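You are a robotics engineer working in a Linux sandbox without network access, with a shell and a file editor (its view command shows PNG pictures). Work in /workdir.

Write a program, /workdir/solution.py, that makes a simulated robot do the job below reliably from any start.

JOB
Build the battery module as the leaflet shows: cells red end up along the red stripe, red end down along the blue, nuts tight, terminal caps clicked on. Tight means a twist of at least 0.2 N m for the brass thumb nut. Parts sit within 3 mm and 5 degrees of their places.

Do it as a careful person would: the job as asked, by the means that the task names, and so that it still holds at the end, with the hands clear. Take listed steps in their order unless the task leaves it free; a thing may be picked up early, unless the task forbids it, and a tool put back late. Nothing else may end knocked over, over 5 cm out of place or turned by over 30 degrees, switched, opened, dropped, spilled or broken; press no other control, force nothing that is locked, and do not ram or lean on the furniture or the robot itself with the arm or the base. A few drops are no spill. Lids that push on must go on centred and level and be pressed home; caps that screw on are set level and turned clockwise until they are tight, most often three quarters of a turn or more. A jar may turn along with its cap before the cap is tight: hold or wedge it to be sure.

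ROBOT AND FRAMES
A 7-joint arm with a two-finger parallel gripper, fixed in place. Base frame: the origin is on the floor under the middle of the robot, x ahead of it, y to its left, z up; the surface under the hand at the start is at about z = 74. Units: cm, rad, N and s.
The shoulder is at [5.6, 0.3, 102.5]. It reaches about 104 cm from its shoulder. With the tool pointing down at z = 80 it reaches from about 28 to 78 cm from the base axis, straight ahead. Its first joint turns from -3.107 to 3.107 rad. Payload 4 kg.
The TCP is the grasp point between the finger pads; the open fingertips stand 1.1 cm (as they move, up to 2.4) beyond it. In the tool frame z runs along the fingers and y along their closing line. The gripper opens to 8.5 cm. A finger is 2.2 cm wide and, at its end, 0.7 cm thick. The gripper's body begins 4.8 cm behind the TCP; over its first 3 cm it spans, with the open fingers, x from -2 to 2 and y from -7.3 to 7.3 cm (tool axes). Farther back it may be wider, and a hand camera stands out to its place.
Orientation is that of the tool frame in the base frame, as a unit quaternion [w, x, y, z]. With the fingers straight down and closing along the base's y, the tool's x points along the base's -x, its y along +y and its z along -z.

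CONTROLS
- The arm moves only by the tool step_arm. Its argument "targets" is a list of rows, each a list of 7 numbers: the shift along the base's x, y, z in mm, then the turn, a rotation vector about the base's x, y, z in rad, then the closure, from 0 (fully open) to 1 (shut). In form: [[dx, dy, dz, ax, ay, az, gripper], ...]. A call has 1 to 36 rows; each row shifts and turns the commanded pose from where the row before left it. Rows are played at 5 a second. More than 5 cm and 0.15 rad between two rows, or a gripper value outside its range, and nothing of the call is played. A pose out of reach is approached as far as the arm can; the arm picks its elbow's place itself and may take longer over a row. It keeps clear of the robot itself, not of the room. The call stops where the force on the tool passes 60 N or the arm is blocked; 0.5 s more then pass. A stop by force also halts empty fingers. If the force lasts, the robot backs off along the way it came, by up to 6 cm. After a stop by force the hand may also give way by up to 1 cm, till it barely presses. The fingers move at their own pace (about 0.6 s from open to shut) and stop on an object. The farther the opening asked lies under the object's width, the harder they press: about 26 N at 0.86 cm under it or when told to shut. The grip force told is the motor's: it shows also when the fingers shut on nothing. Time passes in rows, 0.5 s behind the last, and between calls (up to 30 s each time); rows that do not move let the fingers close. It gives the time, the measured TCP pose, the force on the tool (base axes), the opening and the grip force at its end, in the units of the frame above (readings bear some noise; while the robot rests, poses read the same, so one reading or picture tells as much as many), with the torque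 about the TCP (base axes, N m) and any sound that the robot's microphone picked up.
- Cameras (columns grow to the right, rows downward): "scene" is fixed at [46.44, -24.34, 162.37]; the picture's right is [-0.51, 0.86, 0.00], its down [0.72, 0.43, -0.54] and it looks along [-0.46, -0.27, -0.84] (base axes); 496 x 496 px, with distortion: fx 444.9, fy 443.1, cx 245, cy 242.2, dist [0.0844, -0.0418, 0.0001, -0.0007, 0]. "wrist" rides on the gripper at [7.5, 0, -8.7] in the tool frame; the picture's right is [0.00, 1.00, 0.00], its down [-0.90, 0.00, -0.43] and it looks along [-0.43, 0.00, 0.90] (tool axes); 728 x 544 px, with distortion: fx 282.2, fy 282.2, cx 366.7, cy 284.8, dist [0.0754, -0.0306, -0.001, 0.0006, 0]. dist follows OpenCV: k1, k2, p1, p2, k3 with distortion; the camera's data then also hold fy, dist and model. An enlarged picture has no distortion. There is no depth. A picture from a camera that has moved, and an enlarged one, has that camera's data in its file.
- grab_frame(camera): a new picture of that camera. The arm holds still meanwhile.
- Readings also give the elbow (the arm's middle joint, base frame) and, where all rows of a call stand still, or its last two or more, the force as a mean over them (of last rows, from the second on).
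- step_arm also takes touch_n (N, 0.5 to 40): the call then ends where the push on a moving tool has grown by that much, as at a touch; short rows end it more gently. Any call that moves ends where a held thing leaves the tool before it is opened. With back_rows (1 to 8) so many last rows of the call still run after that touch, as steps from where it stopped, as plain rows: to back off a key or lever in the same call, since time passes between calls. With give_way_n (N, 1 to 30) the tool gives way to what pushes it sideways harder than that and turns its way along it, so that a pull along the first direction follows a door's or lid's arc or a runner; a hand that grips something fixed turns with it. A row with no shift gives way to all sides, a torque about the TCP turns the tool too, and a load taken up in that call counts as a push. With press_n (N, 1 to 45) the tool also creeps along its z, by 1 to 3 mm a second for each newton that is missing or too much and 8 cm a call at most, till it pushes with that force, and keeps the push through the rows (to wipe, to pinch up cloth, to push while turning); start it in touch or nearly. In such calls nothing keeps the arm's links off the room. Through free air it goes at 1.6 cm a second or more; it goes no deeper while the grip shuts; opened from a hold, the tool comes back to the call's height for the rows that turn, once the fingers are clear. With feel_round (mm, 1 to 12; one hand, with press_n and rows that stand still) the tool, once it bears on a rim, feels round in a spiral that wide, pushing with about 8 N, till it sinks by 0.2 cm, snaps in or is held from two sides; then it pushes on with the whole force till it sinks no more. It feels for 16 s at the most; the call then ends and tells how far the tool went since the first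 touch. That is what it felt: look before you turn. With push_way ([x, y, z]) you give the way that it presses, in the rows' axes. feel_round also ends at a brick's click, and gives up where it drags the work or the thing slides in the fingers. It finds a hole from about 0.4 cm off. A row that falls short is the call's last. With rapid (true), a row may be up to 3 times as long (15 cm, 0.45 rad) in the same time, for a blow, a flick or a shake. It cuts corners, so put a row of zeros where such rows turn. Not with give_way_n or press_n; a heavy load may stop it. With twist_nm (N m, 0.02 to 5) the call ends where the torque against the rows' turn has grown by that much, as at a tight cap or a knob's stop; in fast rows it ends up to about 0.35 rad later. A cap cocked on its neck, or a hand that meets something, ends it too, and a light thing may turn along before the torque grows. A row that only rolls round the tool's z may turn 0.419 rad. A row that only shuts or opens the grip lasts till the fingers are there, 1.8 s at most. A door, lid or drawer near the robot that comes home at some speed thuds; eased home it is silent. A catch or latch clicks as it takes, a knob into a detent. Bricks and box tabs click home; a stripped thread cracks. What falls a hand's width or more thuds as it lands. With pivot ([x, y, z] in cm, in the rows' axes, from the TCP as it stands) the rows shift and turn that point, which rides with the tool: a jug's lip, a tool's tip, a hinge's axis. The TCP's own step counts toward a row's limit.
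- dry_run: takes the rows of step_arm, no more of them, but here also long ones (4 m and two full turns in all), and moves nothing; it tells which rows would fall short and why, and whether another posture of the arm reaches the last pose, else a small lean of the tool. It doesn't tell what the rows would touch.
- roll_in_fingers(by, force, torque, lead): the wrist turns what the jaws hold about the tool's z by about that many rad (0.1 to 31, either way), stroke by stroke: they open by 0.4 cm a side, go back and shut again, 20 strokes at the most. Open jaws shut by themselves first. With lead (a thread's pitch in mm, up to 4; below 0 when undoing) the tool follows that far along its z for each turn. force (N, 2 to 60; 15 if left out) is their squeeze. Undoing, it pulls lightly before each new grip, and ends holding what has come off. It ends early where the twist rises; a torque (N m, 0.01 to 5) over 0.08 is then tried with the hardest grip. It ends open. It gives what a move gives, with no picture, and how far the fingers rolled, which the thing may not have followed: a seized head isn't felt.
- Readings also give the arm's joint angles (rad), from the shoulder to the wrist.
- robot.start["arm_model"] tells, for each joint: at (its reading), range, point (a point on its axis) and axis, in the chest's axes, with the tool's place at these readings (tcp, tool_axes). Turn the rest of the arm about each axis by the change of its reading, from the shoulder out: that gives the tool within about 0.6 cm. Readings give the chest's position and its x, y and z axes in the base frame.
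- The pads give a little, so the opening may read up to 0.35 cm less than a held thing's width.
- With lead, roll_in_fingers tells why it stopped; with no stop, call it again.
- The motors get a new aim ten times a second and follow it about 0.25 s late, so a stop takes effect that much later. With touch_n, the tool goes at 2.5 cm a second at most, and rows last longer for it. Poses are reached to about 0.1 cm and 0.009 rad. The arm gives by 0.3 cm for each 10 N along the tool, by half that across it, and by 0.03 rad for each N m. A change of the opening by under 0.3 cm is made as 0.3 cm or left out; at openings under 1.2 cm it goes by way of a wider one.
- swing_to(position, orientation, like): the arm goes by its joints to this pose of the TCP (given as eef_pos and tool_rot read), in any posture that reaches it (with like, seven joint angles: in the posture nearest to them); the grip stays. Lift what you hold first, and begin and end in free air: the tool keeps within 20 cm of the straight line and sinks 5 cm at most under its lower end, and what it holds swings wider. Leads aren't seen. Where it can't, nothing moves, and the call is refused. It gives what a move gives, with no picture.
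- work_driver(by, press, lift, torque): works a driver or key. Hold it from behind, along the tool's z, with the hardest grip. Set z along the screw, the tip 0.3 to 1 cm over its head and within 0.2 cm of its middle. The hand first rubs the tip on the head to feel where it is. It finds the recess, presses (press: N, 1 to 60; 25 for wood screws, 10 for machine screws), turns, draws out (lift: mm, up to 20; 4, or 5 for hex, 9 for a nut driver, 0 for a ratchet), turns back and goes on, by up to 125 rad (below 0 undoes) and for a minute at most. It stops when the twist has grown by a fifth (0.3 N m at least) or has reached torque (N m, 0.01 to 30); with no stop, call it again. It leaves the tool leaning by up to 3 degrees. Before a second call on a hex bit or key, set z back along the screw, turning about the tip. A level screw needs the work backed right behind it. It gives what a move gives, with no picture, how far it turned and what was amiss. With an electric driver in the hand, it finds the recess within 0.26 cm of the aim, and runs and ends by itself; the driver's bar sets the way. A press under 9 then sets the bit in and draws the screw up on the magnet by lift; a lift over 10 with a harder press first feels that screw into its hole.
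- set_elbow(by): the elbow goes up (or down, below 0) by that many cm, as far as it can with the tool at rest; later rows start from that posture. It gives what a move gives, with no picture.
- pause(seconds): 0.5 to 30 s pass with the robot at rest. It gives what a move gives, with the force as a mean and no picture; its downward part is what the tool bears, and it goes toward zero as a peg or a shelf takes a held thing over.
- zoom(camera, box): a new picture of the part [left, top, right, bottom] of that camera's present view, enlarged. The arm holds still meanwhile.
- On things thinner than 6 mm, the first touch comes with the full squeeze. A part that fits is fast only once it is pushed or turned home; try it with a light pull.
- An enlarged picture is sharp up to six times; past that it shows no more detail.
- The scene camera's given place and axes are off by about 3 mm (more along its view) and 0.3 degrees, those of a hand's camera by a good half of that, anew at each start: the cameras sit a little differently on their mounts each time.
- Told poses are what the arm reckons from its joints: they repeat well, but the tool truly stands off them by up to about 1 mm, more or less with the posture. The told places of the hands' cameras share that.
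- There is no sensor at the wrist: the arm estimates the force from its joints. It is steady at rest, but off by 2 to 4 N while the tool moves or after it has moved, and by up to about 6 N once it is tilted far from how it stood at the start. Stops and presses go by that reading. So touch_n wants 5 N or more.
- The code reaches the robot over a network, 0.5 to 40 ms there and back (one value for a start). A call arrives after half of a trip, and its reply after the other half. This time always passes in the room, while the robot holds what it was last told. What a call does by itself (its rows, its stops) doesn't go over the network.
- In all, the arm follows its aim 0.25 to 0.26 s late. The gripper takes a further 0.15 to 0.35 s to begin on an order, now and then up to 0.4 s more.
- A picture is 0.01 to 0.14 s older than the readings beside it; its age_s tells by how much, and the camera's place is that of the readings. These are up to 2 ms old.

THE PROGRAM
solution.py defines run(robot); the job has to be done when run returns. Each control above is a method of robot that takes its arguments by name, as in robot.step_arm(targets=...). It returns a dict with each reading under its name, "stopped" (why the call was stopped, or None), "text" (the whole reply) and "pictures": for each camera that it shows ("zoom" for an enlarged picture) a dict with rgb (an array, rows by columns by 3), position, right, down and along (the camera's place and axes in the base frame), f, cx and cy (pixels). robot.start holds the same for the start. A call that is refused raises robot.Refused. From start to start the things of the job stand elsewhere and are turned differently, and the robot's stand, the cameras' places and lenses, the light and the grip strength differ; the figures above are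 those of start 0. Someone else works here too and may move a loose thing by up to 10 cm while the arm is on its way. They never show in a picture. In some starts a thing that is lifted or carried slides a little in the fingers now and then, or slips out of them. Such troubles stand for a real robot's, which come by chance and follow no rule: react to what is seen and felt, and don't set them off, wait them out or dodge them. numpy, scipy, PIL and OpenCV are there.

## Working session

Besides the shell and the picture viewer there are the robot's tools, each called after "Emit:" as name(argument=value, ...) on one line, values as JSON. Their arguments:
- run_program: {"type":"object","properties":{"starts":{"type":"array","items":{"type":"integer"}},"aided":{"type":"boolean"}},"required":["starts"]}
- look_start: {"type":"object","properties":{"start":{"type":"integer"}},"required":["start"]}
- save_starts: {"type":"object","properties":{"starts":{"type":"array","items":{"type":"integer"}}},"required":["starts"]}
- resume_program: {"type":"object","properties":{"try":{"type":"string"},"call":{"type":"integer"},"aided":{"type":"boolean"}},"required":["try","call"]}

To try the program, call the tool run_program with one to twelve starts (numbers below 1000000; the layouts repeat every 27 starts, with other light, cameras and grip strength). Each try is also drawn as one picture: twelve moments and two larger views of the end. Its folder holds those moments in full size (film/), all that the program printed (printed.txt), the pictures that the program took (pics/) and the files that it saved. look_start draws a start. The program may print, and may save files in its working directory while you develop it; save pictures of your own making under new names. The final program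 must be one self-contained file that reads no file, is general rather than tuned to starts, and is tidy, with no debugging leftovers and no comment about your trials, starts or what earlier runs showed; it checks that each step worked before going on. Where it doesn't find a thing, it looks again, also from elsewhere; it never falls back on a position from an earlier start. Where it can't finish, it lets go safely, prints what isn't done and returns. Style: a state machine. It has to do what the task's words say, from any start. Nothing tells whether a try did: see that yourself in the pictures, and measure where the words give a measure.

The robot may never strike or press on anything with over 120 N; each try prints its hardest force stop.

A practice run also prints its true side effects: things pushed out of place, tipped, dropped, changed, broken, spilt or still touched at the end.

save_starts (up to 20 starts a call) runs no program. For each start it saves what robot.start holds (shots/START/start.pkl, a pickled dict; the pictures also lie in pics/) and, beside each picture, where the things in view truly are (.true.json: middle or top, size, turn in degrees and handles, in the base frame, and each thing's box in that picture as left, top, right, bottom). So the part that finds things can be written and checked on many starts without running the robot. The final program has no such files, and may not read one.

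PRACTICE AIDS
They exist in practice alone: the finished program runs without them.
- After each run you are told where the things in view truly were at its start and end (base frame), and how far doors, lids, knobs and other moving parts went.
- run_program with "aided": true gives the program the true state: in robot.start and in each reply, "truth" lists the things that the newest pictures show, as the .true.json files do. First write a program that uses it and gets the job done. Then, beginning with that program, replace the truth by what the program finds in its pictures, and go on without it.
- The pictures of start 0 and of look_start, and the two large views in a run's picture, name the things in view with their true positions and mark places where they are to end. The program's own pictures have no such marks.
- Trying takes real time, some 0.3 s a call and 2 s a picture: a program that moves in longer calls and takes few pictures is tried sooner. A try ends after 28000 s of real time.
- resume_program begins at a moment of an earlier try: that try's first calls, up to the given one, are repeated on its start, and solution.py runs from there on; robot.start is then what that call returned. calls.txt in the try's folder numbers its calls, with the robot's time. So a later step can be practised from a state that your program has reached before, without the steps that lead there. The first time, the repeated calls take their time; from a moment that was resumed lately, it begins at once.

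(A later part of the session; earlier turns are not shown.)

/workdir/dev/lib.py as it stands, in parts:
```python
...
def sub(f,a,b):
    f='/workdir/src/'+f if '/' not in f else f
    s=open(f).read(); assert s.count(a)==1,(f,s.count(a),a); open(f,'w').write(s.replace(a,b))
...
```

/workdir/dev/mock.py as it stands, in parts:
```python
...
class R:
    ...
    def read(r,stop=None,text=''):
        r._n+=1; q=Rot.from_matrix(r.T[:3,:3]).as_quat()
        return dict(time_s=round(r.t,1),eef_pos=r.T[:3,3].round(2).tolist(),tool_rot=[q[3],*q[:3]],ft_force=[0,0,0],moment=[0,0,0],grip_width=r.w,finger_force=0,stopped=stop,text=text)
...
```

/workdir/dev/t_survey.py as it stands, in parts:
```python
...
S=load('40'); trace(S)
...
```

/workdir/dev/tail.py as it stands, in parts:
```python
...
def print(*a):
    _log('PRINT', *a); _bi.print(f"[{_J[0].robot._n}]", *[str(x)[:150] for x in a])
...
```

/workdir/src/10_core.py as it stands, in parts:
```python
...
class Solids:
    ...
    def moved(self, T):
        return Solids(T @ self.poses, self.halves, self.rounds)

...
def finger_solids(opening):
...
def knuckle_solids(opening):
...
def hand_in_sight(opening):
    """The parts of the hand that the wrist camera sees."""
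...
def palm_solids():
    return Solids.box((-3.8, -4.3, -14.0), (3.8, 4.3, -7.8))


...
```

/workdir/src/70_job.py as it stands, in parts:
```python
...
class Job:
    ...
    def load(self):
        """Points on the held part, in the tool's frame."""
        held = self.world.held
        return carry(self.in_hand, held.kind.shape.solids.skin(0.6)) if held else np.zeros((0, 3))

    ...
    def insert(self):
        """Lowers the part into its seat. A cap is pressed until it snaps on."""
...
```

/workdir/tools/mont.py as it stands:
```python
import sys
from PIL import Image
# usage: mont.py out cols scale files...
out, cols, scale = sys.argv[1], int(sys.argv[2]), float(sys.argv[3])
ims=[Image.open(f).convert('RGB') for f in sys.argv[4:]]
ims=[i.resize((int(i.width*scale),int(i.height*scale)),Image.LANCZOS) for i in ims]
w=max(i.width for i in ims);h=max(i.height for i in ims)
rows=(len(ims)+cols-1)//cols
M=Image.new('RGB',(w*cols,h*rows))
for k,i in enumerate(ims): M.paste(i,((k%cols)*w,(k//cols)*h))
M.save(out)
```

```bash
cd /workdir && sed -n 290,570p src/70_job.py; cat dev/tail.py dev/mock.py dev/build.py dev/ll.sh
```

```text
        raise Setback(f'no grip was found for the {self.step.label}')

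    # ---- taking a part

    def reach_down(self, tool, opening, clear=4.5):
        """Lowers the open fingers to a pose, the last stretch by touch."""
        arm = self.arm
        arm.ask_opening(opening)
        height = arm.aim[2, 3] - tool[2, 3]
        above = within_reach(shifted(tool, UP * height))
        arm.follow([above] * 2 + line(above, shifted(tool, UP * min(clear, height))))
        if arm.feel(tool, 9) and arm.pose[2, 3] > tool[2, 3] + 0.25:
            raise Setback('the fingers met something on the way down')

    def close_on(self, thing, grip):
        """Lowers the open fingers round a part, makes sure that it is there and grips it."""
        arm = self.arm
        self.reach_down(grip.tool, grip.opening, grip.lift + 1.0)
        before = thing.pose
        fit = self.world.measure(self.eye.wide(), thing, 0.25, self.world.solids(but=[thing]), either_way=False)
        if fit.support < 0.4:
            raise Setback('the part is not between the fingers')
        thing.pose = fit.pose
        centred = shifted(grip.tool, (carry(thing.pose, grip.centre) - carry(before, grip.centre)) * (1, 1, 0))
        if distance(arm.pose[:3, 3], centred[:3, 3]) > (0.05 if thing.name == 'nut' else 0.1):
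            arm.go(centred, 0.05)
        arm.grip(grip.width - 1.0)
        if not grip.width - 0.45 < arm.opening < grip.width + 0.2:
            opening = arm.opening
            arm.grip(grip.opening)
            raise Setback(f'the fingers closed to {opening} cm, not on the part')

    def take(self):
        if self.look_from_above(self.plan.grip.tool):
            thing = min(self.suitable(), key=lambda thing: distance(thing.middle, self.plan.thing.middle), default=None)
            if thing is None or distance(thing.middle, self.plan.thing.middle) > 3:
                return self.choose
            self.plan = self.plan_for(thing)
            return self.take if self.plan else self.choose
        thing, grip = self.plan.thing, self.plan.grip
        self.close_on(thing, grip)
        off_centre = carry(inverse(self.arm.pose) @ thing.pose, grip.centre) - carry(grip.in_hand, grip.centre)
        self.in_hand, self.misses = shifted(grip.in_hand, off_centre * (1, 0, 1)), 0
        self.world.things.remove(thing)
        self.world.held = thing
        self.arm.go(shifted(self.arm.aim, UP * grip.lift), pace=1.5)
        return self.bring if self.plan.mounts else self.set_down

    def measure_held(self, view):
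        """Measures how the part sits in the fingers: as before, slid down, or shifted and turned."""
        held, tool = self.world.held, self.arm.pose
        self.carry_along()
        ahead = unit(np.cross(tool[:3, 1], -UP))
        axes = np.column_stack([ahead, tool[:3, 1], np.cross(ahead, tool[:3, 1])])
        pivot = carry(held.pose, self.plan.grip.centre)
        spin = float(HOLDS[held.name].is_round and held.kind.span > 0)
        lean = 0.02 if held.kind.radius > 2 or held.name == 'cell' else 0.002

        def fitted(pitch, *sigma):
            start = nudged(held.pose, (0, 0, 0, 0, pitch, 0), pivot, axes)[0]
            return fit_edges(view, held.kind.shape, start, np.array(sigma), pivot=pivot, axes=axes)

        fit = fitted(0, 0.012, 0.04, 0.3, lean / 2, lean, 0.004 + 0.03 * spin)
        for pitch in (0, 0.3, -0.3, 0.6, -0.6, 0.9, -0.9):
            loose = fitted(pitch, 0.3, 0.05, 0.4, 2 * lean, 0.12, 0.004 + 0.1 * spin)
            fit = loose if loose.support > fit.support + (0.08 if lean > 0.01 else 0.15) else fit
            if fit.support > 0.55:
                break
        if fit.support < 0.4:
            raise Setback('the part was not seen in the fingers')
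        held.pose, self.in_hand = fit.pose, inverse(tool) @ fit.pose

    def let_go(self, play):
        self.arm.grip(self.plan.grip.width + play)
        held, self.world.held = self.world.held, None
        return held

    def set_down(self):
        """Puts the held part down on the table."""
        goal, arm, held = self.plan.goal, self.arm, self.world.held
        self.travel(within_reach(shifted(goal, UP * 3.0) @ inverse(self.in_hand)))
        view = self.eye.wide()
        self.measure_held(view)
        self.world.update(view)
        if self.world.solids(but=[held]).gap(carry(goal, held.kind.shape.solids.skin(0.8))).min() < 0.5:
            raise Setback('the free place is taken')
        if not np.isfinite(strain(goal @ inverse(self.in_hand), STRETCH + 0.5)):
            raise Setback('the part has turned in the fingers')
        arm.go(shifted(goal, UP * 0.7) @ inverse(self.in_hand))
        arm.feel(shifted(goal, -UP * 0.2) @ inverse(self.in_hand), 6, pace=0.2)
        self.let_go(1.0)
        held.pose, held.sharpness = goal, 0.0
        self.world.things.append(held)
        self.withdraw(8.5)
        return self.choose

    def rake(self):
        """Draws the clamp plate along its rest until it is within reach."""
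        plate, arm = self.world.one('clamp'), self.arm
        raking = self.planner.raking(plate)
        if raking is None:
            raise Setback('the clamp plate is out of reach')
        hook, end = raking
        if self.look_from_above(hook):
            return self.choose
        self.reach_down(hook, RAKE_OPENING)
        arm.feel(end, 15)
        way = (arm.pose[:3, 3] - hook[:3, 3]) * (1, 1, 0)
        plate.pose, plate.sharpness = shifted(plate.pose, way - RAKE_GAP * unit(way)), 0.0
        arm.go(shifted(arm.aim, -RAKE_GAP * unit(way)))
        self.withdraw(8.5)
        return self.choose

    # ---- mounting it

    def over_seat(self, rise=0.0, aside=0.0):
        """The tool pose that holds the part so far above and beside its seat."""
        return self.site @ at(y=aside, z=rise) @ self.plan.goal @ inverse(self.in_hand)

    def height_left(self):
        return self.arm.pose[2, 3] - self.over_seat()[2, 3]

    def check_grip(self):
        """Makes sure that the part can still be seated as it sits in the fingers."""
        tool, held = self.over_seat(), self.world.held
        room = self.planner.hand_room(tool, self.plan.grip.width + 0.5, self.world.solids(but=[held]))
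        askew = held.name == 'nut' and (np.hypot(*self.in_hand[:2, 3]) > 0.16 or tool[2, 2] > -0.9994)
        if askew or room < -0.05 or not np.isfinite(strain(tool, STRETCH + 0.7)):
            raise Setback('the part has shifted in the fingers')

    def bring(self):
        """Carries the part over the module and looks at both."""
        self.site = self.base.pose
        self.travel(within_reach(self.over_seat(max(SAFE_HEIGHT - 0.7 - self.step.place[2], self.step.entry + 1.2))))
        view = self.eye.wide()
        self.measure_held(view)
        self.world.update(view)
        moved = distance(self.site[:3, 3], self.base.pose[:3, 3]) > 1.0
        self.site = self.base.pose
        self.check_grip()
        return self.bring if moved else self.align

    def align(self):
        """Brings the part to just above its seat, by pictures that show both."""
        step, arm, held = self.step, self.arm, self.world.held
        rise = step.entry + 0.55
        aside = 0.2 * np.sign(step.place[1]) if step.name == 'cell' else 0.0
        arm.go(within_reach(self.over_seat(max(rise, self.height_left()), aside)), 0.07)
        if arm.feel(self.over_seat(rise, aside), 9):
            raise Setback('the part met something above its seat')
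        for _ in range(4):
            self.carry_along()
            target = carry(self.site, circle(*step.place[:2], step.place[2] + step.entry, 3.0, 8))
            view = self.eye.close_up(np.vstack(held.solids.hulls(0.6) + [target]))
            self.measure_held(view)
            self.locate_module(view)
            self.check_grip()
            corners = carry(self.in_hand, np.vstack(held.kind.shape.solids.hulls()))
            miss = carry(self.over_seat(rise, aside), corners) - carry(arm.pose, corners)
            if np.linalg.norm(miss[:, :2], axis=1).max() < 0.15:
                arm.go(self.over_seat(rise), 0.04)
                return self.screw if step.name == 'nut' else self.insert
            arm.go(self.over_seat(rise, aside), 0.05)
        raise Setback('the part could not be lined up')

    def insert(self):
        """Lowers the part into its seat. A cap is pressed until it snaps on."""
        arm, is_cap = self.arm, 'cap' in self.step.name
        force = 26 + 4 * self.misses if is_cap else 10 + 3 * self.misses
        arm.feel(self.over_seat(-0.03 * force), force, pace=0.2)
        if self.height_left() < 0.25 and (not is_cap or arm.snapped):
            return self.release
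        self.misses += 1
        arm.go(self.over_seat(self.step.entry + 0.55))
        if self.misses > 2:
            raise Setback('the part does not go in')
        return self.align

    def screw(self):
        """Sets the nut on its post and runs it down to just above the clamp plate."""
        arm, turned = self.arm, 0.0
        arm.feel(self.over_seat(0.35), 6, pace=0.1)
        if self.height_left() > 0.75:
            raise Setback('the nut does not go onto its post')
        self.world.held, nut = None, self.world.held
        while turned < RUN_DOWN - 1:
            turned += arm.roll(RUN_DOWN - turned)
            if arm.reading['stopped']:
                break
        self.world.held = nut
        return self.release

    def release(self):
        part = self.let_go(1.2 if self.step.name == 'nut' else 0.55)
        part.pose = self.plan.goal
        self.world.mounted.append(part)
        return self.verify

    def mounted_part(self):
        """The part that sits at the present step's place."""
        return min((part for part in self.world.mounted if part.name == self.step.name),
                   key=lambda part: distance(part.pose[:2, 3], self.step.place[:2]))

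    def tighten(self):
        """Turns a nut that is on its post until it is tight."""
        arm = self.arm

        def tool(site):
            tools = [grip.tool for grip in upright_grips(Thing('nut', site @ self.mounted_part().pose), tilts=(0,))]
            return min(tools, key=lambda T: strain(T) + self.step.preference(inverse(site) @ T))

        self.look_from_above(tool(self.base.pose))
        self.reach_down(shifted(tool(self.base.pose), UP * 1.8), 3.8)
        self.locate_module(self.eye.wide())
        self.reach_down(tool(self.site), 3.8)
        for _ in range(3):
            arm.roll(15, torque=NUT_TWIST)
            if arm.reading['stopped']:
                break
        if 'torque asked' not in arm.text:
            raise Setback('the nut did not come tight')
        return self.verify

    def verify(self):
        """Checks in a picture that the part sits in its place."""
        part = self.mounted_part()
        view = self.withdraw(SAFE_HEIGHT + 1.5)
        self.world.mounted.remove(part)
        self.locate_module(view)
        seat = self.site @ part.pose
        fit = fit_edges(view, part.kind.shape, seat, np.array([0.03, 0.03, 0.25, 0.01, 0.01, 0.005]), self.world.solids())
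        if fit.support < 0.4 or abs(fit.pose[2, 3] - seat[2, 3]) > 0.35:
            raise Setback(f'the {self.step.label} is not in its place')
        self.world.mounted.append(part)
        self.steps.pop(0)
        self.patience = PATIENCE
        return self.choose

    # ---- troubles and the end

    def holds_part(self):
        if self.world.held and self.arm.opening < self.plan.grip.width - 0.5:
            self.world.held = None
        return self.world.held is not None

    def recover(self):
        """Gets the hand clear and looks anew. A part that is still held is set aside, to be taken afresh."""
        if not self.holds_part():
            self.withdraw()
            return self.choose if self.world.things else self.survey
        self.rise()
        held = self.world.held
        grip = replace(self.plan.grip, in_hand=self.in_hand)
        attitude = round(held.pose[2, 2]) if held.name == 'cell' else 1
        plan = self.planner.placing(held, grip, attitude, lambda: 0.0)
        if plan is None:
            raise Setback('there is no place to set the part aside')
        self.plan = plan
        return self.set_down

    def give_up(self):
        """Lets go safely and tells what is left."""
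        try:
            if self.holds_part():
                self.recover()()
            self.rise(20)
        except (Setback, self.robot.Refused):
            self.arm.feel(shifted(self.arm.aim, -UP * 15), 6)
            self.arm.grip(self.arm.opening + 1.0)
            self.arm.play([shifted(self.arm.aim, UP * 12)])
        print('Not done: ' + (', '.join(step.label for step in self.steps) if self.steps else 'the whole module'))

    def finish(self):
        self.rise(20)
        print('The module is built.')


def run(robot):
    Job(robot).run()


# ======== development logging (not part of the final program)
import pickle as _pk, time as _time, traceback as _tb, builtins as _bi
_LOG = open('log.txt', 'w'); _J = [None]
np.set_printoptions(precision=3, suppress=True, linewidth=200)
def _log(*a):
    j = _J[0]
    _bi.print(f"[{j.robot._n} {j.arm.reading['time_s']:.0f}s]" if j else '', *a, file=_LOG, flush=True)
def print(*a):
    _log('PRINT', *a); _bi.print(f"[{_J[0].robot._n}]", *[str(x)[:150] for x in a])
_NAME = {id(k.shape): n for n, k in KINDS.items()}
_fit_edges = fit_edges; _QUIET = [0]
def _draw(view, items):
    im = np.ascontiguousarray(view.rgb.astype(np.uint8))
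    for label, shape, T, bl in items:
        e, _ = edges_in_sight(view, shape, T, bl)
        uv = view.project(carry(T, e[:, :3]))
        for u, v in uv: cv2.circle(im, (int(round(u*16)), int(round(v*16))), 9, (255, 0, 255), -1, cv2.LINE_AA, 4)
        if len(uv) and label: cv2.putText(im, label, (int(uv[:, 0].min()), int(uv[:, 1].min())-2), 0, 0.35, (255, 255, 0), 1, cv2.LINE_AA)
    cv2.imwrite(f'v{view.n:04d}.jpg', im[..., ::-1], [1, 88])
def fit_edges(view, shape, start, sigma, blockers=Solids(), **k):
    f = _fit_edges(view, shape, start, sigma, blockers, **k)
    if not _QUIET[0]:
        ax = k.get('axes', np.eye(3)); piv = k.get('pivot', start[:3, 3]); D = f.pose @ inverse(start)
        _log('   fit', view.n, _NAME.get(id(shape), 'module'), f'sup {f.support:.2f} sh {f.share:.2f} d', (carry(D, piv)-piv) @ ax, 'r', turn_vector(D[:3, :3]) @ ax, 'at', f.pose[:3, 3])
        view.items.append(('', shape, f.pose, blockers)); _draw(view, view.items)
    return f
def _wrap_eye(name):
    g = getattr(Eye, name)
    def w(self, *a):
        v = g(self, *a); v.n = self.robot._n; v.items = []
        j = _J[0]
        _pk.dump(dict(n=v.n, tool=self.arm.pose, w=self.arm.opening, corr=self.correction, in_hand=j.in_hand, table=j.world.table, held=j.world.held and j.world.held.name,
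                      things=[(t.name, t.pose, t.merit, t.warmth, t.sharpness) for t in j.world.things], mounted=[(t.name, t.pose) for t in j.world.mounted]), _STATE); _STATE.flush()
        return v
    setattr(Eye, name, w)
_STATE = open('state.pkl', 'wb')
_wrap_eye('wide'); _wrap_eye('close_up')
_update = World.update
def _upd(self, view):
    before = {id(t): (t.name, t.middle) for t in self.things}; t0 = _time.process_time()
    _QUIET[0] += 1
    try: _update(self, view)
    finally: _QUIET[0] -= 1
    now = [(t.name, t.middle) for t in self.things]
    gone = [f'{n}{p[:2].round(1)}' for n, p in before.values() if not any(m == n and distance(p, q) < 1 for m, q in now)]
    new = [f'{n}{p[:2].round(1)}' for n, p in now if not any(m == n and distance(p, q) < 1 for m, q in before.values())]
    _log('   update', view.n, f'{_time.process_time()-t0:.1f}s', 'gone', gone, 'new', new, 'missing', {n: self.missing(n) for n in KINDS if self.missing(n)})
    view.items += [(t.name + ('v' if t.pose[2, 2] < -.7 else '' if t.pose[2, 2] > .7 else '-'), self.shape_of(t), t.pose, self.solids(but=[t])) for t in self.things]; _draw(view, view.items)
World.update = _upd
class _Spy:
    def __init__(s, r): s.__dict__['r'] = r
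    def __getattr__(s, k):
        a = getattr(s.r, k)
        if k not in ('step_arm', 'roll_in_fingers', 'swing_to', 'pause'): return a
        def f(**kw):
            l = a(**kw); rows = kw.get('targets'); o = {x: y for x, y in kw.items() if x not in ('targets', 'position', 'orientation', 'like')}
            snd = [x for x in l['text'].split('\n') if any(w in x.lower() for w in ('sound', 'click', 'thud', 'hear', 'crack'))]
            _log(' ', k if not rows else f'{len(rows)}r {np.sum(rows, 0)[:3]/10}', o or '', 'p', l['eef_pos'], 'F', l['ft_force'], 'w', l['grip_width'], (l['stopped'] or '')[:110], snd or '', {x: y for x, y in l.items() if 'roll' in x or 'strokes' in x} or '', l['text'][-300:] if 'feel_round' in kw else '')
            return l
        return f
def _wrap_state(name):
    g = getattr(Job, name)
    def w(self):
        _log('STATE', name, self.steps[0].label if self.steps else '')
        if name in ('release', 'screw'): _log('   left %.2f' % self.height_left(), 'in hand', self.in_hand[:3, 3], self.in_hand[:3, 2])
        if name in SNAP and self.steps: _pk.dump(_snapshot(self, name), open(f'snap{self.robot._n:04d}.pkl', 'wb'))
        return g(self)
    w.__name__ = name; setattr(Job, name, w)
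SNAP = ('choose',)
def _snapshot(j, name):
    T = lambda t: dict(t.__dict__)
    return dict(state=name, n=j.robot._n, things=[T(t) for t in j.world.things], mounted=[T(t) for t in j.world.mounted], table=j.world.table, bare=np.packbits(j.world.bare),
                corr=j.eye.correction, mount=j.eye.mount, lens={k: v for k, v in j.eye.lens.items() if k != 'rgb'}, bearing=j.bearing, left=[s.label for s in j.steps], row=[s.place[0] for s in j.steps if s.name == 'cell'], closure=j.arm.closure)
for _n in STATES: _wrap_state(_n)
def run(robot):
    if RESUME:
        s = _pk.loads(RESUME); j = Job.__new__(Job); j.robot = _Spy(robot); j.arm = Arm(j.robot); j.arm.closure = s['closure']
        if 'eef_pos' not in robot.start: j.arm.reading = robot.pause(seconds=0.5)
        j.eye = Eye.__new__(Eye); j.eye.__dict__.update(robot=j.robot, arm=j.arm, lens=dict(s['lens'], rgb=np.zeros((544, 728, 3))), mount=s['mount'], correction=s['corr'])
        j.world = w = World(); j.planner = Planner(w, j.arm); w.table = s['table']; w.bare = np.unpackbits(s['bare'])[:w.bare.size].reshape(w.bare.shape) > 0
        w.things = [Thing(**t) for t in s['things']]; w.mounted = [Thing(**t) for t in s['mounted']]
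        j.bearing = s['bearing']; j.reset(); j.steps = [x for x in leaflet_steps(w.one('base').pose) if x.label in s['left']]
        j.survey = getattr(j, s['state'])
    else: j = Job(_Spy(robot))
    _J[0] = j
    try: j.run()
    except Exception: _log(_tb.format_exc()); _bi.print(_tb.format_exc()[-900:])
    _log('END')
"""logic-only mock: exact motion, perception patched"""
import sys,os; sys.path.insert(0,'/workdir/dev')
from lib import *
import subprocess; subprocess.run(['python','/workdir/dev/build.py'],stdout=subprocess.DEVNULL)
os.makedirs('/tmp/mock',exist_ok=True); os.chdir('/tmp/mock'); sys.path.insert(0,'/workdir')
import solution as S
from scipy.spatial.transform import Rotation as Rot
s=sys.argv[1]
L=pickle.load(open(f'/workdir/runs/008_start{s}/log.pkl','rb'))
class R:
    class Refused(Exception): pass
    def __init__(r):
        r.start=pickle.load(open(f'/workdir/shots/{s}/start.pkl','rb')); r._n=0; r.t=0; r.w=8.52
        w,x,y,z=r.start['tool_rot']; r.T=S.pose(r.start['eef_pos'],Rot.from_quat([x,y,z,w]).as_matrix()); r.k=0; r.rows=0
    def read(r,stop=None,text=''):
        r._n+=1; q=Rot.from_matrix(r.T[:3,:3]).as_quat()
        return dict(time_s=round(r.t,1),eef_pos=r.T[:3,3].round(2).tolist(),tool_rot=[q[3],*q[:3]],ft_force=[0,0,0],moment=[0,0,0],grip_width=r.w,finger_force=0,stopped=stop,text=text)
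    def step_arm(r,targets,**k):
        assert 1<=len(targets)<=36
        for row in targets:
            assert np.linalg.norm(row[:3])<=50 and np.linalg.norm(row[3:6])<=.15 and 0<=row[6]<=1,row
            r.T=S.pose(r.T[:3,3]+np.array(row[:3])/10,S.turn(row[3:6])@r.T[:3,:3]); r.t+=.2
            if not np.isfinite(S.strain(r.T,73)) and r._n>2: print('  unreachable',r._n,S.arm_coordinates(r.T).round(2))
        j=S._J[0]; w=8.52*(1-targets[-1][6]); r.t+=.5
        g=j.plan.grip.width if j.plan else 6.2
        r.w=round(max(w,g-.1) if abs(w-(g-1))<.01 else w,2)
        return r.read(text='heard: snap' if k.get('touch_n',0)>20 else '')
    def swing_to(r,position,orientation,like):
        w,x,y,z=orientation; r.T=S.pose(position,Rot.from_quat([x,y,z,w]).as_matrix()); return r.read()
    def pause(r,seconds): return r.read()
    def roll_in_fingers(r,**k):
        r.w=3.8; return r.read('the twist rose' if 'torque' in k else None,'fingers rolled: 14.0\n torque asked')
    def grab_frame(r,camera): 
        r._n+=1; return dict(pictures={camera:L[1]['pic']})
    def zoom(r,camera,box):
        assert 0<=box[0]<box[2]<=728 and 0<=box[1]<box[3]<=544,box
        r._n+=1; return dict(pictures={'zoom':L[2]['pic']})
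def update(W,view):
    if not W.things and not W.mounted:
        for i in (1,3): S._update(W,S.View(L[i]['pic'],hand=hand(S,L[i])))
        S._fit_edges=lambda view,shape,start,*a,**k:S.Fit(start,.9,.9)
S._QUIET[0]=1; S.World.update=update; S.World.confirm0=S.World.confirm
S.World.confirm=lambda W,v,t: True if S._J[0].world.things and S._fit_edges.__name__=='<lambda>' else W.confirm0(v,t)
S.calibrate=lambda v,f,t:(np.eye(4),f[0].pose)
r=R(); t=time.time(); S.run(r); print(s,'calls',r._n,'sim',round(r.t),'cpu',round(time.time()-t))
"""build.py [final] | [resume SNAPFILE]"""
import glob,sys,re
src=''.join(open(f).read() for f in sorted(glob.glob('/workdir/src/*.py')))
if sys.argv[1:2]!=['final']:
    job=src[src.index('class Job'):]
    states=sorted(set(re.findall(r'return self\.(\w+)\b(?![(.\[])',job)+re.findall(r'(?:else|=) self\.(\w+)\b(?![(.\[])',job))&set(re.findall(r'\n    def (\w+)\(self\)',job))-set(re.findall(r'@property\n    def (\w+)',job)))
    res=repr(open(sys.argv[2],'rb').read()) if sys.argv[1:2]==['resume'] else None
    src+=f'\n\nSTATES = {states}\nRESUME = {res}\n'+open('/workdir/dev/tail.py').read()
compile(src,'s','exec'); open('/workdir/solution.py','w').write(src); print(len(src.split('\n')),'lines')
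#!/bin/bash
# compact log: ll.sh RUN FROM TO
awk -v a=${2:-0} -v b=${3:-99999} '{n=substr($1,2)+0} n>=a && n<=b' /workdir/runs/$1/log.txt | sed -E 's/stopped in row ([0-9]+): the force on the tool changed by as much.*/TOUCH \1/; s/ +/ /g; s/\[ /[/g; s/ \]/]/g; s/\{.touch_n.: ([0-9]+)\}/T\1/; s/ gone \[\] new \[\] missing \{\}//' | cut -c1-${W:-190}
```

```bash
cd /workdir && cat dev/lib.py dev/t_survey.py dev/replay.py; time python dev/t_survey.py 2>&1 | tail -40
```

```text
import glob,sys,types,pickle,time
import numpy as np, cv2
def load(upto='99'):
    src=''.join(open(f).read() for f in sorted(glob.glob('/workdir/src/*.py')) if f.split('/')[-1][:2]<=upto)
    open('/workdir/out/_sol.py','w').write(src)
    sys.path.insert(0,'/workdir/out'); import _sol
    return _sol
def overlay(S,view,items,scale=1):
    im=np.ascontiguousarray(view.rgb.astype(np.uint8))
    im[~view.clear]=(im[~view.clear]*0.5+(60,0,60)).astype(np.uint8)
    if scale!=1: im=cv2.resize(im,None,fx=scale,fy=scale,interpolation=cv2.INTER_CUBIC)
    for label,shape,T in items:
        e,_=S.edges_in_sight(view,shape,T,S.Solids())
        uv=(view.project(S.carry(T,e[:,:3]))+.5)*scale-.5
        for u,v in uv: cv2.circle(im,(int(round(u*16)),int(round(v*16))),9,(255,0,255),-1,cv2.LINE_AA,4)
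        if len(uv) and label: cv2.putText(im,label,(int(uv[:,0].min()),int(uv[:,1].min())-2),0,0.35,(255,255,0),1,cv2.LINE_AA)
    return im
def hand(S,l):
    T=S.pose(l['p'],l['R']); return (S.finger_solids(l['w'])+S.knuckle_solids(l['w'])+S.palm_solids()).moved(T)
def sub(f,a,b):
    f='/workdir/src/'+f if '/' not in f else f
    s=open(f).read(); assert s.count(a)==1,(f,s.count(a),a); open(f,'w').write(s.replace(a,b))
def between(f,a,b,new):
    f='/workdir/src/'+f if '/' not in f else f
    s=open(f).read(); assert s.count(a)==1,(f,s.count(a),a); i=s.index(a); j=s.index(b,i+1) if b else len(s)
    open(f,'w').write(s[:i]+new+s[j:])
def trace(S):
    W=S.World; m=W.measure
    def measure(self,view,thing,slack,bl,**k):
        f=m(self,view,thing,slack,bl,**k)
        if thing.name in TR:
            sc,sh=self.judge(view,thing,f.pose)
            print('    ',thing.name,'known' if thing in self.things else 'new',np.round(f.pose[:3,3],1),'up%.1f yaw%.0f'%(f.pose[2,2],np.degrees(S.yaw_of(f.pose))),'col %.2f share %.2f sup %.2f'%(sc,sh,f.support))
        return f
    W.measure=measure
import os
TR=os.environ.get('TR','').split(',')
import sys; sys.path.insert(0,'/workdir/dev')
from lib import *
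S=load('40'); trace(S)
from PIL import Image
NAMES={'module base':'base','cooling plate':'cooler','upper cell frame':'frame','clamp plate':'clamp','round battery cell':'cell','nickel bus bar':'bar','copper bus bar':'bar','red terminal cap':'red cap','black terminal cap':'black cap'}
for s in sys.argv[1:]:
    L=pickle.load(open(f'/workdir/runs/008_start{s}/log.pkl','rb'))
    W=S.World()
    for k,i in enumerate((1,3)):
        t=time.time()
        v=S.View(L[i]['pic'],hand=hand(S,L[i])); W.update(v)
        print(s,i,round(time.time()-t,1),{n:W.missing(n) for n in S.KINDS if W.missing(n)})
        Image.fromarray(overlay(S,v,[(t.name+('v' if t.pose[2,2]<0 else ''),t.kind.shape,t.pose) for t in W.things])).save(f'/workdir/out/sv{s}_{k}.png')
    out=[]
    for t in L[0]['all']:
        c=W.all(NAMES[t['name']])
        if not c: out.append(f"{NAMES[t['name']]}:MISSING"); continue
        b=min(c,key=lambda b:S.distance(b.middle[:2],t['centre'][:2]))
        d=S.distance(b.middle[:2],t['centre'][:2]); tilt=np.degrees(np.arccos(b.pose[2,2]))
        dy=np.degrees(S.wrap(S.yaw_of(b.pose)-np.radians(t['yaw']+180*('copper' in t['name'])))) if b.kind.span else 0
        if b.name in('frame','clamp','cooler'): dy=(dy+90)%180-90
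        if d>.7 or abs(dy)>2 or abs(tilt-t['tilt'])>2: out.append(f"{b.name}: d{d:.2f} yaw{dy:.0f} tilt{tilt:.0f}/{t['tilt']}")
        if b.name=='bar': out.append(f"{t['name'][:2]} {b.warmth:.2f}")
    print('   ',out)
import pickle,json,glob,numpy as np
from PIL import Image
def states(run):
    f=open(f'{run}/state.pkl','rb'); out={}
    while True:
        try: s=pickle.load(f)
        except EOFError: return out
        out[s['n']]=s
def pics(run):
    """call number (as in the log) -> picture file stem"""
    st=sorted(states(run)); fs=sorted((f for f in glob.glob(f'{run}/pics/*.json') if not f.split('/')[-1].startswith('000')),key=lambda f:int(f.split('/')[-1].split('_')[0]))
    fs=fs[-len(st):] if len(fs)>=len(st) else fs
    return {n:f[:-5] for n,f in zip(st,fs)}
def view(S,run,n,_c={}):
    if run not in _c: _c[run]=(states(run),pics(run))
    st,ps=_c[run]; s=st[n]; p=json.load(open(ps[n]+'.json')); p['rgb']=np.array(Image.open(ps[n]+'.png').convert('RGB'))
    v=S.View(p,s['corr'],S.hand_in_sight(s['w']).moved(s['tool']))
    w=S.World(); w.table=s['table']; w.things=[S.Thing(a,T,wa,m,sh) for a,T,m,wa,sh in s['things']]; w.mounted=[S.Thing(a,T) for a,T in s['mounted']]
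    if s['held']: w.held=S.Thing(s['held'],s['tool']@s['in_hand'])
    return v,w,s
def job(S,snap):
    s=pickle.load(open(snap,'rb')); j=S.Job.__new__(S.Job); j.world=w=S.World(); j.planner=S.Planner(w,type('A',(),dict(pose=S.pose(axes=S.pointing_down(0))))); w.table=s['table']
    w.bare=np.unpackbits(s['bare'])[:w.bare.size].reshape(w.bare.shape)>0
    w.things=[S.Thing(**t) for t in s['things']]; w.mounted=[S.Thing(**t) for t in s['mounted']]
    j.steps=[x for x in S.leaflet_steps(w.one('base').pose) if x.label in s['left']]
    return j
real	0m0.464s
user	0m0.568s
sys	0m0.069s
```

```bash
cd /workdir && python - <<'E'
import sys; sys.path.insert(0,'dev')
from lib import *
sub('/workdir/dev/lib.py',"return (S.finger_solids(l['w'])+S.knuckle_solids(l['w'])+S.palm_solids()).moved(T)","return S.hand_in_sight(l['w']).moved(T)") if False else None
s=open('dev/lib.py').read().replace("return (S.finger_solids(l['w'])+S.knuckle_solids(l['w'])+S.palm_solids()).moved(T)","return S.hand_in_sight(l['w']).moved(T)",1); open('dev/lib.py','w').write(s)
E
time python dev/t_survey.py 0 2 3 7 9 10 2>&1 | tail -40; TR=cell python dev/t_survey.py 9 | tail -50
```

```text
0 1 2.1 {'cell': 3}
0 3 1.5 {}
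    ['ni 0.09', 'co 0.90']
2 1 1.8 {'cell': 5, 'rack': 1}
2 3 1.7 {}
    ['ni 0.09', 'co 0.87', 'red cap: d1.03 yaw0 tilt0/0']
3 1 2.3 {'bar': 1}
3 3 1.2 {}
    ['ni 0.06', 'co 0.95']
7 1 2.0 {'bar': 1, 'red cap': 1}
7 3 1.4 {}
    ['ni 0.10', 'bar: d0.20 yaw180 tilt0/0', 'co 0.47']
9 1 2.0 {'bar': 1}
9 3 1.2 {'cell': 1}
    ['cell: d20.54 yaw0 tilt0/0', 'ni 0.10', 'co 0.89']
10 1 1.7 {'cell': 3, 'cooler': 1, 'nut': 1}
10 3 1.6 {}
    ['cooler: d0.79 yaw-0 tilt0/0', 'ni 0.07', 'co 0.90']
     cell new [  5.9 -47.3  80.5] up-1.0 yaw-0 col 1.02 share 1.00 sup 0.15
     cell new [  0.7 -48.4  80.5] up-1.0 yaw0 col 0.97 share 1.00 sup 0.39
     cell new [  1.1 -37.6  80.5] up-1.0 yaw-0 col 1.00 share 1.00 sup 0.10
     cell new [ -2.2 -37.7  80.5] up-1.0 yaw-0 col 1.02 share 1.00 sup 0.04
     cell new [  1.  -40.8  80.5] up-1.0 yaw-0 col 0.94 share 1.00 sup 0.39
     cell new [ -1.9 -42.4  80.5] up-1.0 yaw-0 col 1.00 share 1.00 sup 0.07
     cell new [-15.8 -33.   80.5] up-1.0 yaw-0 col 0.32 share 0.46 sup 0.32
     cell new [ 24.7 -52.9  74.9] up0.0 yaw-44 col 0.47 share 0.21 sup 0.39
     cell new [ 14.  -60.4  74.9] up-0.0 yaw173 col 0.47 share 0.09 sup 0.79
     cell new [ 18.8 -44.6  74.9] up-0.0 yaw-140 col 0.45 share 0.87 sup 0.38
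     cell new [ 17.8 -61.3  74.9] up0.0 yaw13 col 0.61 share 0.12 sup 0.65
     cell new [ 26.1 -52.   74.9] up-0.0 yaw141 col 0.66 share 0.65 sup 0.47
     cell new [ 24.5 -51.7  74.9] up0.0 yaw-63 col 0.70 share 0.46 sup 0.00
     cell new [ 31.4 -61.   74.9] up0.0 yaw179 col 0.65 share 0.33 sup 0.76
     cell new [ 29.2 -60.9  74.9] up-0.0 yaw-93 col 0.69 share 0.44 sup 0.71
     cell new [ 14.6 -60.9  74.9] up-0.0 yaw-180 col 0.58 share 0.06 sup 0.80
     cell new [ 26.5 -59.2  74.4] up1.0 yaw-180 col 0.38 share 0.78 sup 0.87
     cell new [ 26.5 -59.2  80.9] up-1.0 yaw-180 col 0.89 share 0.81 sup 0.94
     cell new [ 22.9 -59.3  74.4] up1.0 yaw-180 col 0.87 share 0.78 sup 0.74
     cell new [ 22.9 -59.3  80.9] up-1.0 yaw-180 col 0.35 share 0.81 sup 0.74
     cell new [ 19.3 -59.2  74.4] up1.0 yaw-180 col 0.90 share 0.78 sup 0.73
     cell new [ 19.3 -59.3  80.9] up-1.0 yaw-180 col 0.36 share 0.81 sup 0.73
     cell new [ 15.7 -59.3  74.4] up1.0 yaw-180 col 0.39 share 0.86 sup 0.83
     cell new [ 15.7 -59.3  80.9] up-1.0 yaw-180 col 0.92 share 0.92 sup 0.91
     cell new [ 26.5 -54.4  74.4] up1.0 yaw-180 col 0.94 share 0.78 sup 0.72
     cell new [ 26.5 -54.4  80.9] up-1.0 yaw-180 col 0.38 share 0.81 sup 0.72
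     cell new [ 23.3 -53.3  74.4] up1.0 yaw-180 col 0.10 share 0.84 sup 0.32
     cell new [ 23.9 -53.6  80.9] up-1.0 yaw-180 col 0.27 share 0.90 sup 0.31
     cell new [ 19.3 -54.4  74.4] up1.0 yaw-180 col 0.36 share 0.78 sup 0.83
     cell new [ 19.4 -54.5  80.9] up-1.0 yaw-180 col 0.85 share 0.90 sup 0.89
     cell new [ 15.1 -54.1  74.4] up1.0 yaw-180 col 0.23 share 0.85 sup 0.44
     cell new [ 15.1 -54.1  80.9] up-1.0 yaw-180 col 0.38 share 0.90 sup 0.48
9 1 2.2 {'bar': 1}
     cell known [ 15.6 -59.2  80.9] up-1.0 yaw-180 col 0.94 share 0.88 sup 0.94
     cell known [ 26.5 -59.2  80.9] up-1.0 yaw-180 col 0.93 share 0.88 sup 0.91
     cell known [ 19.2 -54.3  80.9] up-1.0 yaw-180 col 0.85 share 0.88 sup 0.78
     cell known [ 19.7 -43.4  74. ] up1.0 yaw0 col 0.98 share 1.00 sup 0.58
     cell known [ 26.5 -54.4  74.4] up1.0 yaw-180 col 0.82 share 1.00 sup 0.83
     cell known [ 19.3 -59.1  74.4] up1.0 yaw-180 col 0.92 share 0.80 sup 0.68
     cell known [ 22.9 -59.1  74.4] up1.0 yaw-180 col 0.90 share 0.80 sup 0.75
     cell known [  6.9 -47.9  80.5] up-1.0 yaw0 col 0.30 share 1.00 sup 0.16
     cell new [-13.4 -70.4  74. ] up1.0 yaw-0 col 0.40 share 0.39 sup 0.37
     cell new [ 22.9 -62.8  74.9] up0.0 yaw114 col 0.59 share 0.21 sup 0.00
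     cell new [-11.  -69.9  74.9] up0.0 yaw-157 col 0.72 share 0.61 sup 0.38
     cell new [ 22.9 -54.6  74.4] up1.0 yaw-180 col 0.23 share 0.80 sup 0.29
     cell new [ 23.1 -54.7  80.9] up-1.0 yaw-180 col 0.82 share 1.00 sup 0.23
     cell new [ 15.8 -54.2  74.4] up1.0 yaw-180 col 0.29 share 1.00 sup 0.45
     cell new [ 15.8 -54.3  80.9] up-1.0 yaw-180 col 0.43 share 0.90 sup 0.50
9 3 1.2 {'cell': 1}
    ['cell: d20.55 yaw0 tilt0/0', 'ni 0.10', 'co 0.89']
real	0m23.710s
user	0m44.131s
sys	0m0.216s
```

```bash
cd /workdir && python tools/mont.py out/m.png 2 1 out/sv9_0.png out/sv9_1.png && python - <<'E'
import pickle
L=pickle.load(open('/workdir/runs/008_start9/log.pkl','rb'))
for t in L[0]['all']: print(t['name'],t['centre'],t['tilt'])
E
TR=cell python dev/t_survey.py 9 | head -24
```

```text
module base [0.2, -62.3, 79.0] 0
cooling plate [23.9, -67.1, 75.3] 0
upper cell frame [-27.2, -53.1, 75.6] 0
clamp plate [-21.6, -70.4, 75.6] 0
round battery cell [26.4, -54.2, 77.6] 0
round battery cell [19.6, -43.3, 77.2] 0
round battery cell [19.2, -54.3, 77.6] 180
round battery cell [-0.6, -40.0, 77.2] 0
round battery cell [26.4, -59.0, 77.6] 180
round battery cell [22.8, -59.0, 77.6] 0
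round battery cell [19.2, -59.1, 77.6] 0
round battery cell [15.6, -59.1, 77.6] 180
nickel bus bar [5.6, -34.7, 75.3] 0
copper bus bar [-1.9, -49.7, 75.3] 0
red terminal cap [-14.9, -33.3, 74.8] 0
black terminal cap [-28.9, -41.4, 74.8] 0
     cell new [ -0.5 -40.1  74. ] up1.0 yaw0 col 0.99 share 1.00 sup 0.41
     cell new [ 19.7 -43.4  74. ] up1.0 yaw0 col 0.99 share 0.93 sup 0.64
     cell new [-14.7 -33.8  74. ] up1.0 yaw0 col 0.60 share 0.81 sup 0.33
     cell new [-13.7 -35.   74. ] up1.0 yaw0 col 0.28 share 1.00 sup 0.45
     cell new [-15.8 -33.   74. ] up1.0 yaw-0 col 0.61 share 0.00 sup 0.30
     cell new [ 21.1 -43.3  74. ] up1.0 yaw0 col 0.61 share 1.00 sup 0.34
     cell new [  7.5 -47.2  80.5] up-1.0 yaw0 col 1.02 share 1.00 sup 0.51
     cell new [  5.9 -47.3  80.5] up-1.0 yaw-0 col 1.02 share 1.00 sup 0.15
     cell new [  0.7 -48.4  80.5] up-1.0 yaw0 col 0.97 share 1.00 sup 0.39
     cell new [  1.1 -37.6  80.5] up-1.0 yaw-0 col 1.00 share 1.00 sup 0.10
     cell new [ -2.2 -37.7  80.5] up-1.0 yaw-0 col 1.02 share 1.00 sup 0.04
     cell new [  1.  -40.8  80.5] up-1.0 yaw-0 col 0.94 share 1.00 sup 0.39
     cell new [ -1.9 -42.4  80.5] up-1.0 yaw-0 col 1.00 share 1.00 sup 0.07
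     cell new [-15.8 -33.   80.5] up-1.0 yaw-0 col 0.32 share 0.46 sup 0.32
     cell new [ 24.7 -52.9  74.9] up0.0 yaw-44 col 0.47 share 0.21 sup 0.39
     cell new [ 14.  -60.4  74.9] up-0.0 yaw173 col 0.47 share 0.09 sup 0.79
     cell new [ 18.8 -44.6  74.9] up-0.0 yaw-140 col 0.45 share 0.87 sup 0.38
     cell new [ 17.8 -61.3  74.9] up0.0 yaw13 col 0.61 share 0.12 sup 0.65
     cell new [ 26.1 -52.   74.9] up-0.0 yaw141 col 0.66 share 0.65 sup 0.47
     cell new [ 24.5 -51.7  74.9] up0.0 yaw-63 col 0.70 share 0.46 sup 0.00
     cell new [ 31.4 -61.   74.9] up0.0 yaw179 col 0.65 share 0.33 sup 0.76
     cell new [ 29.2 -60.9  74.9] up-0.0 yaw-93 col 0.69 share 0.44 sup 0.71
     cell new [ 14.6 -60.9  74.9] up-0.0 yaw-180 col 0.58 share 0.06 sup 0.80
     cell new [ 26.5 -59.2  74.4] up1.0 yaw-180 col 0.38 share 0.78 sup 0.87
```

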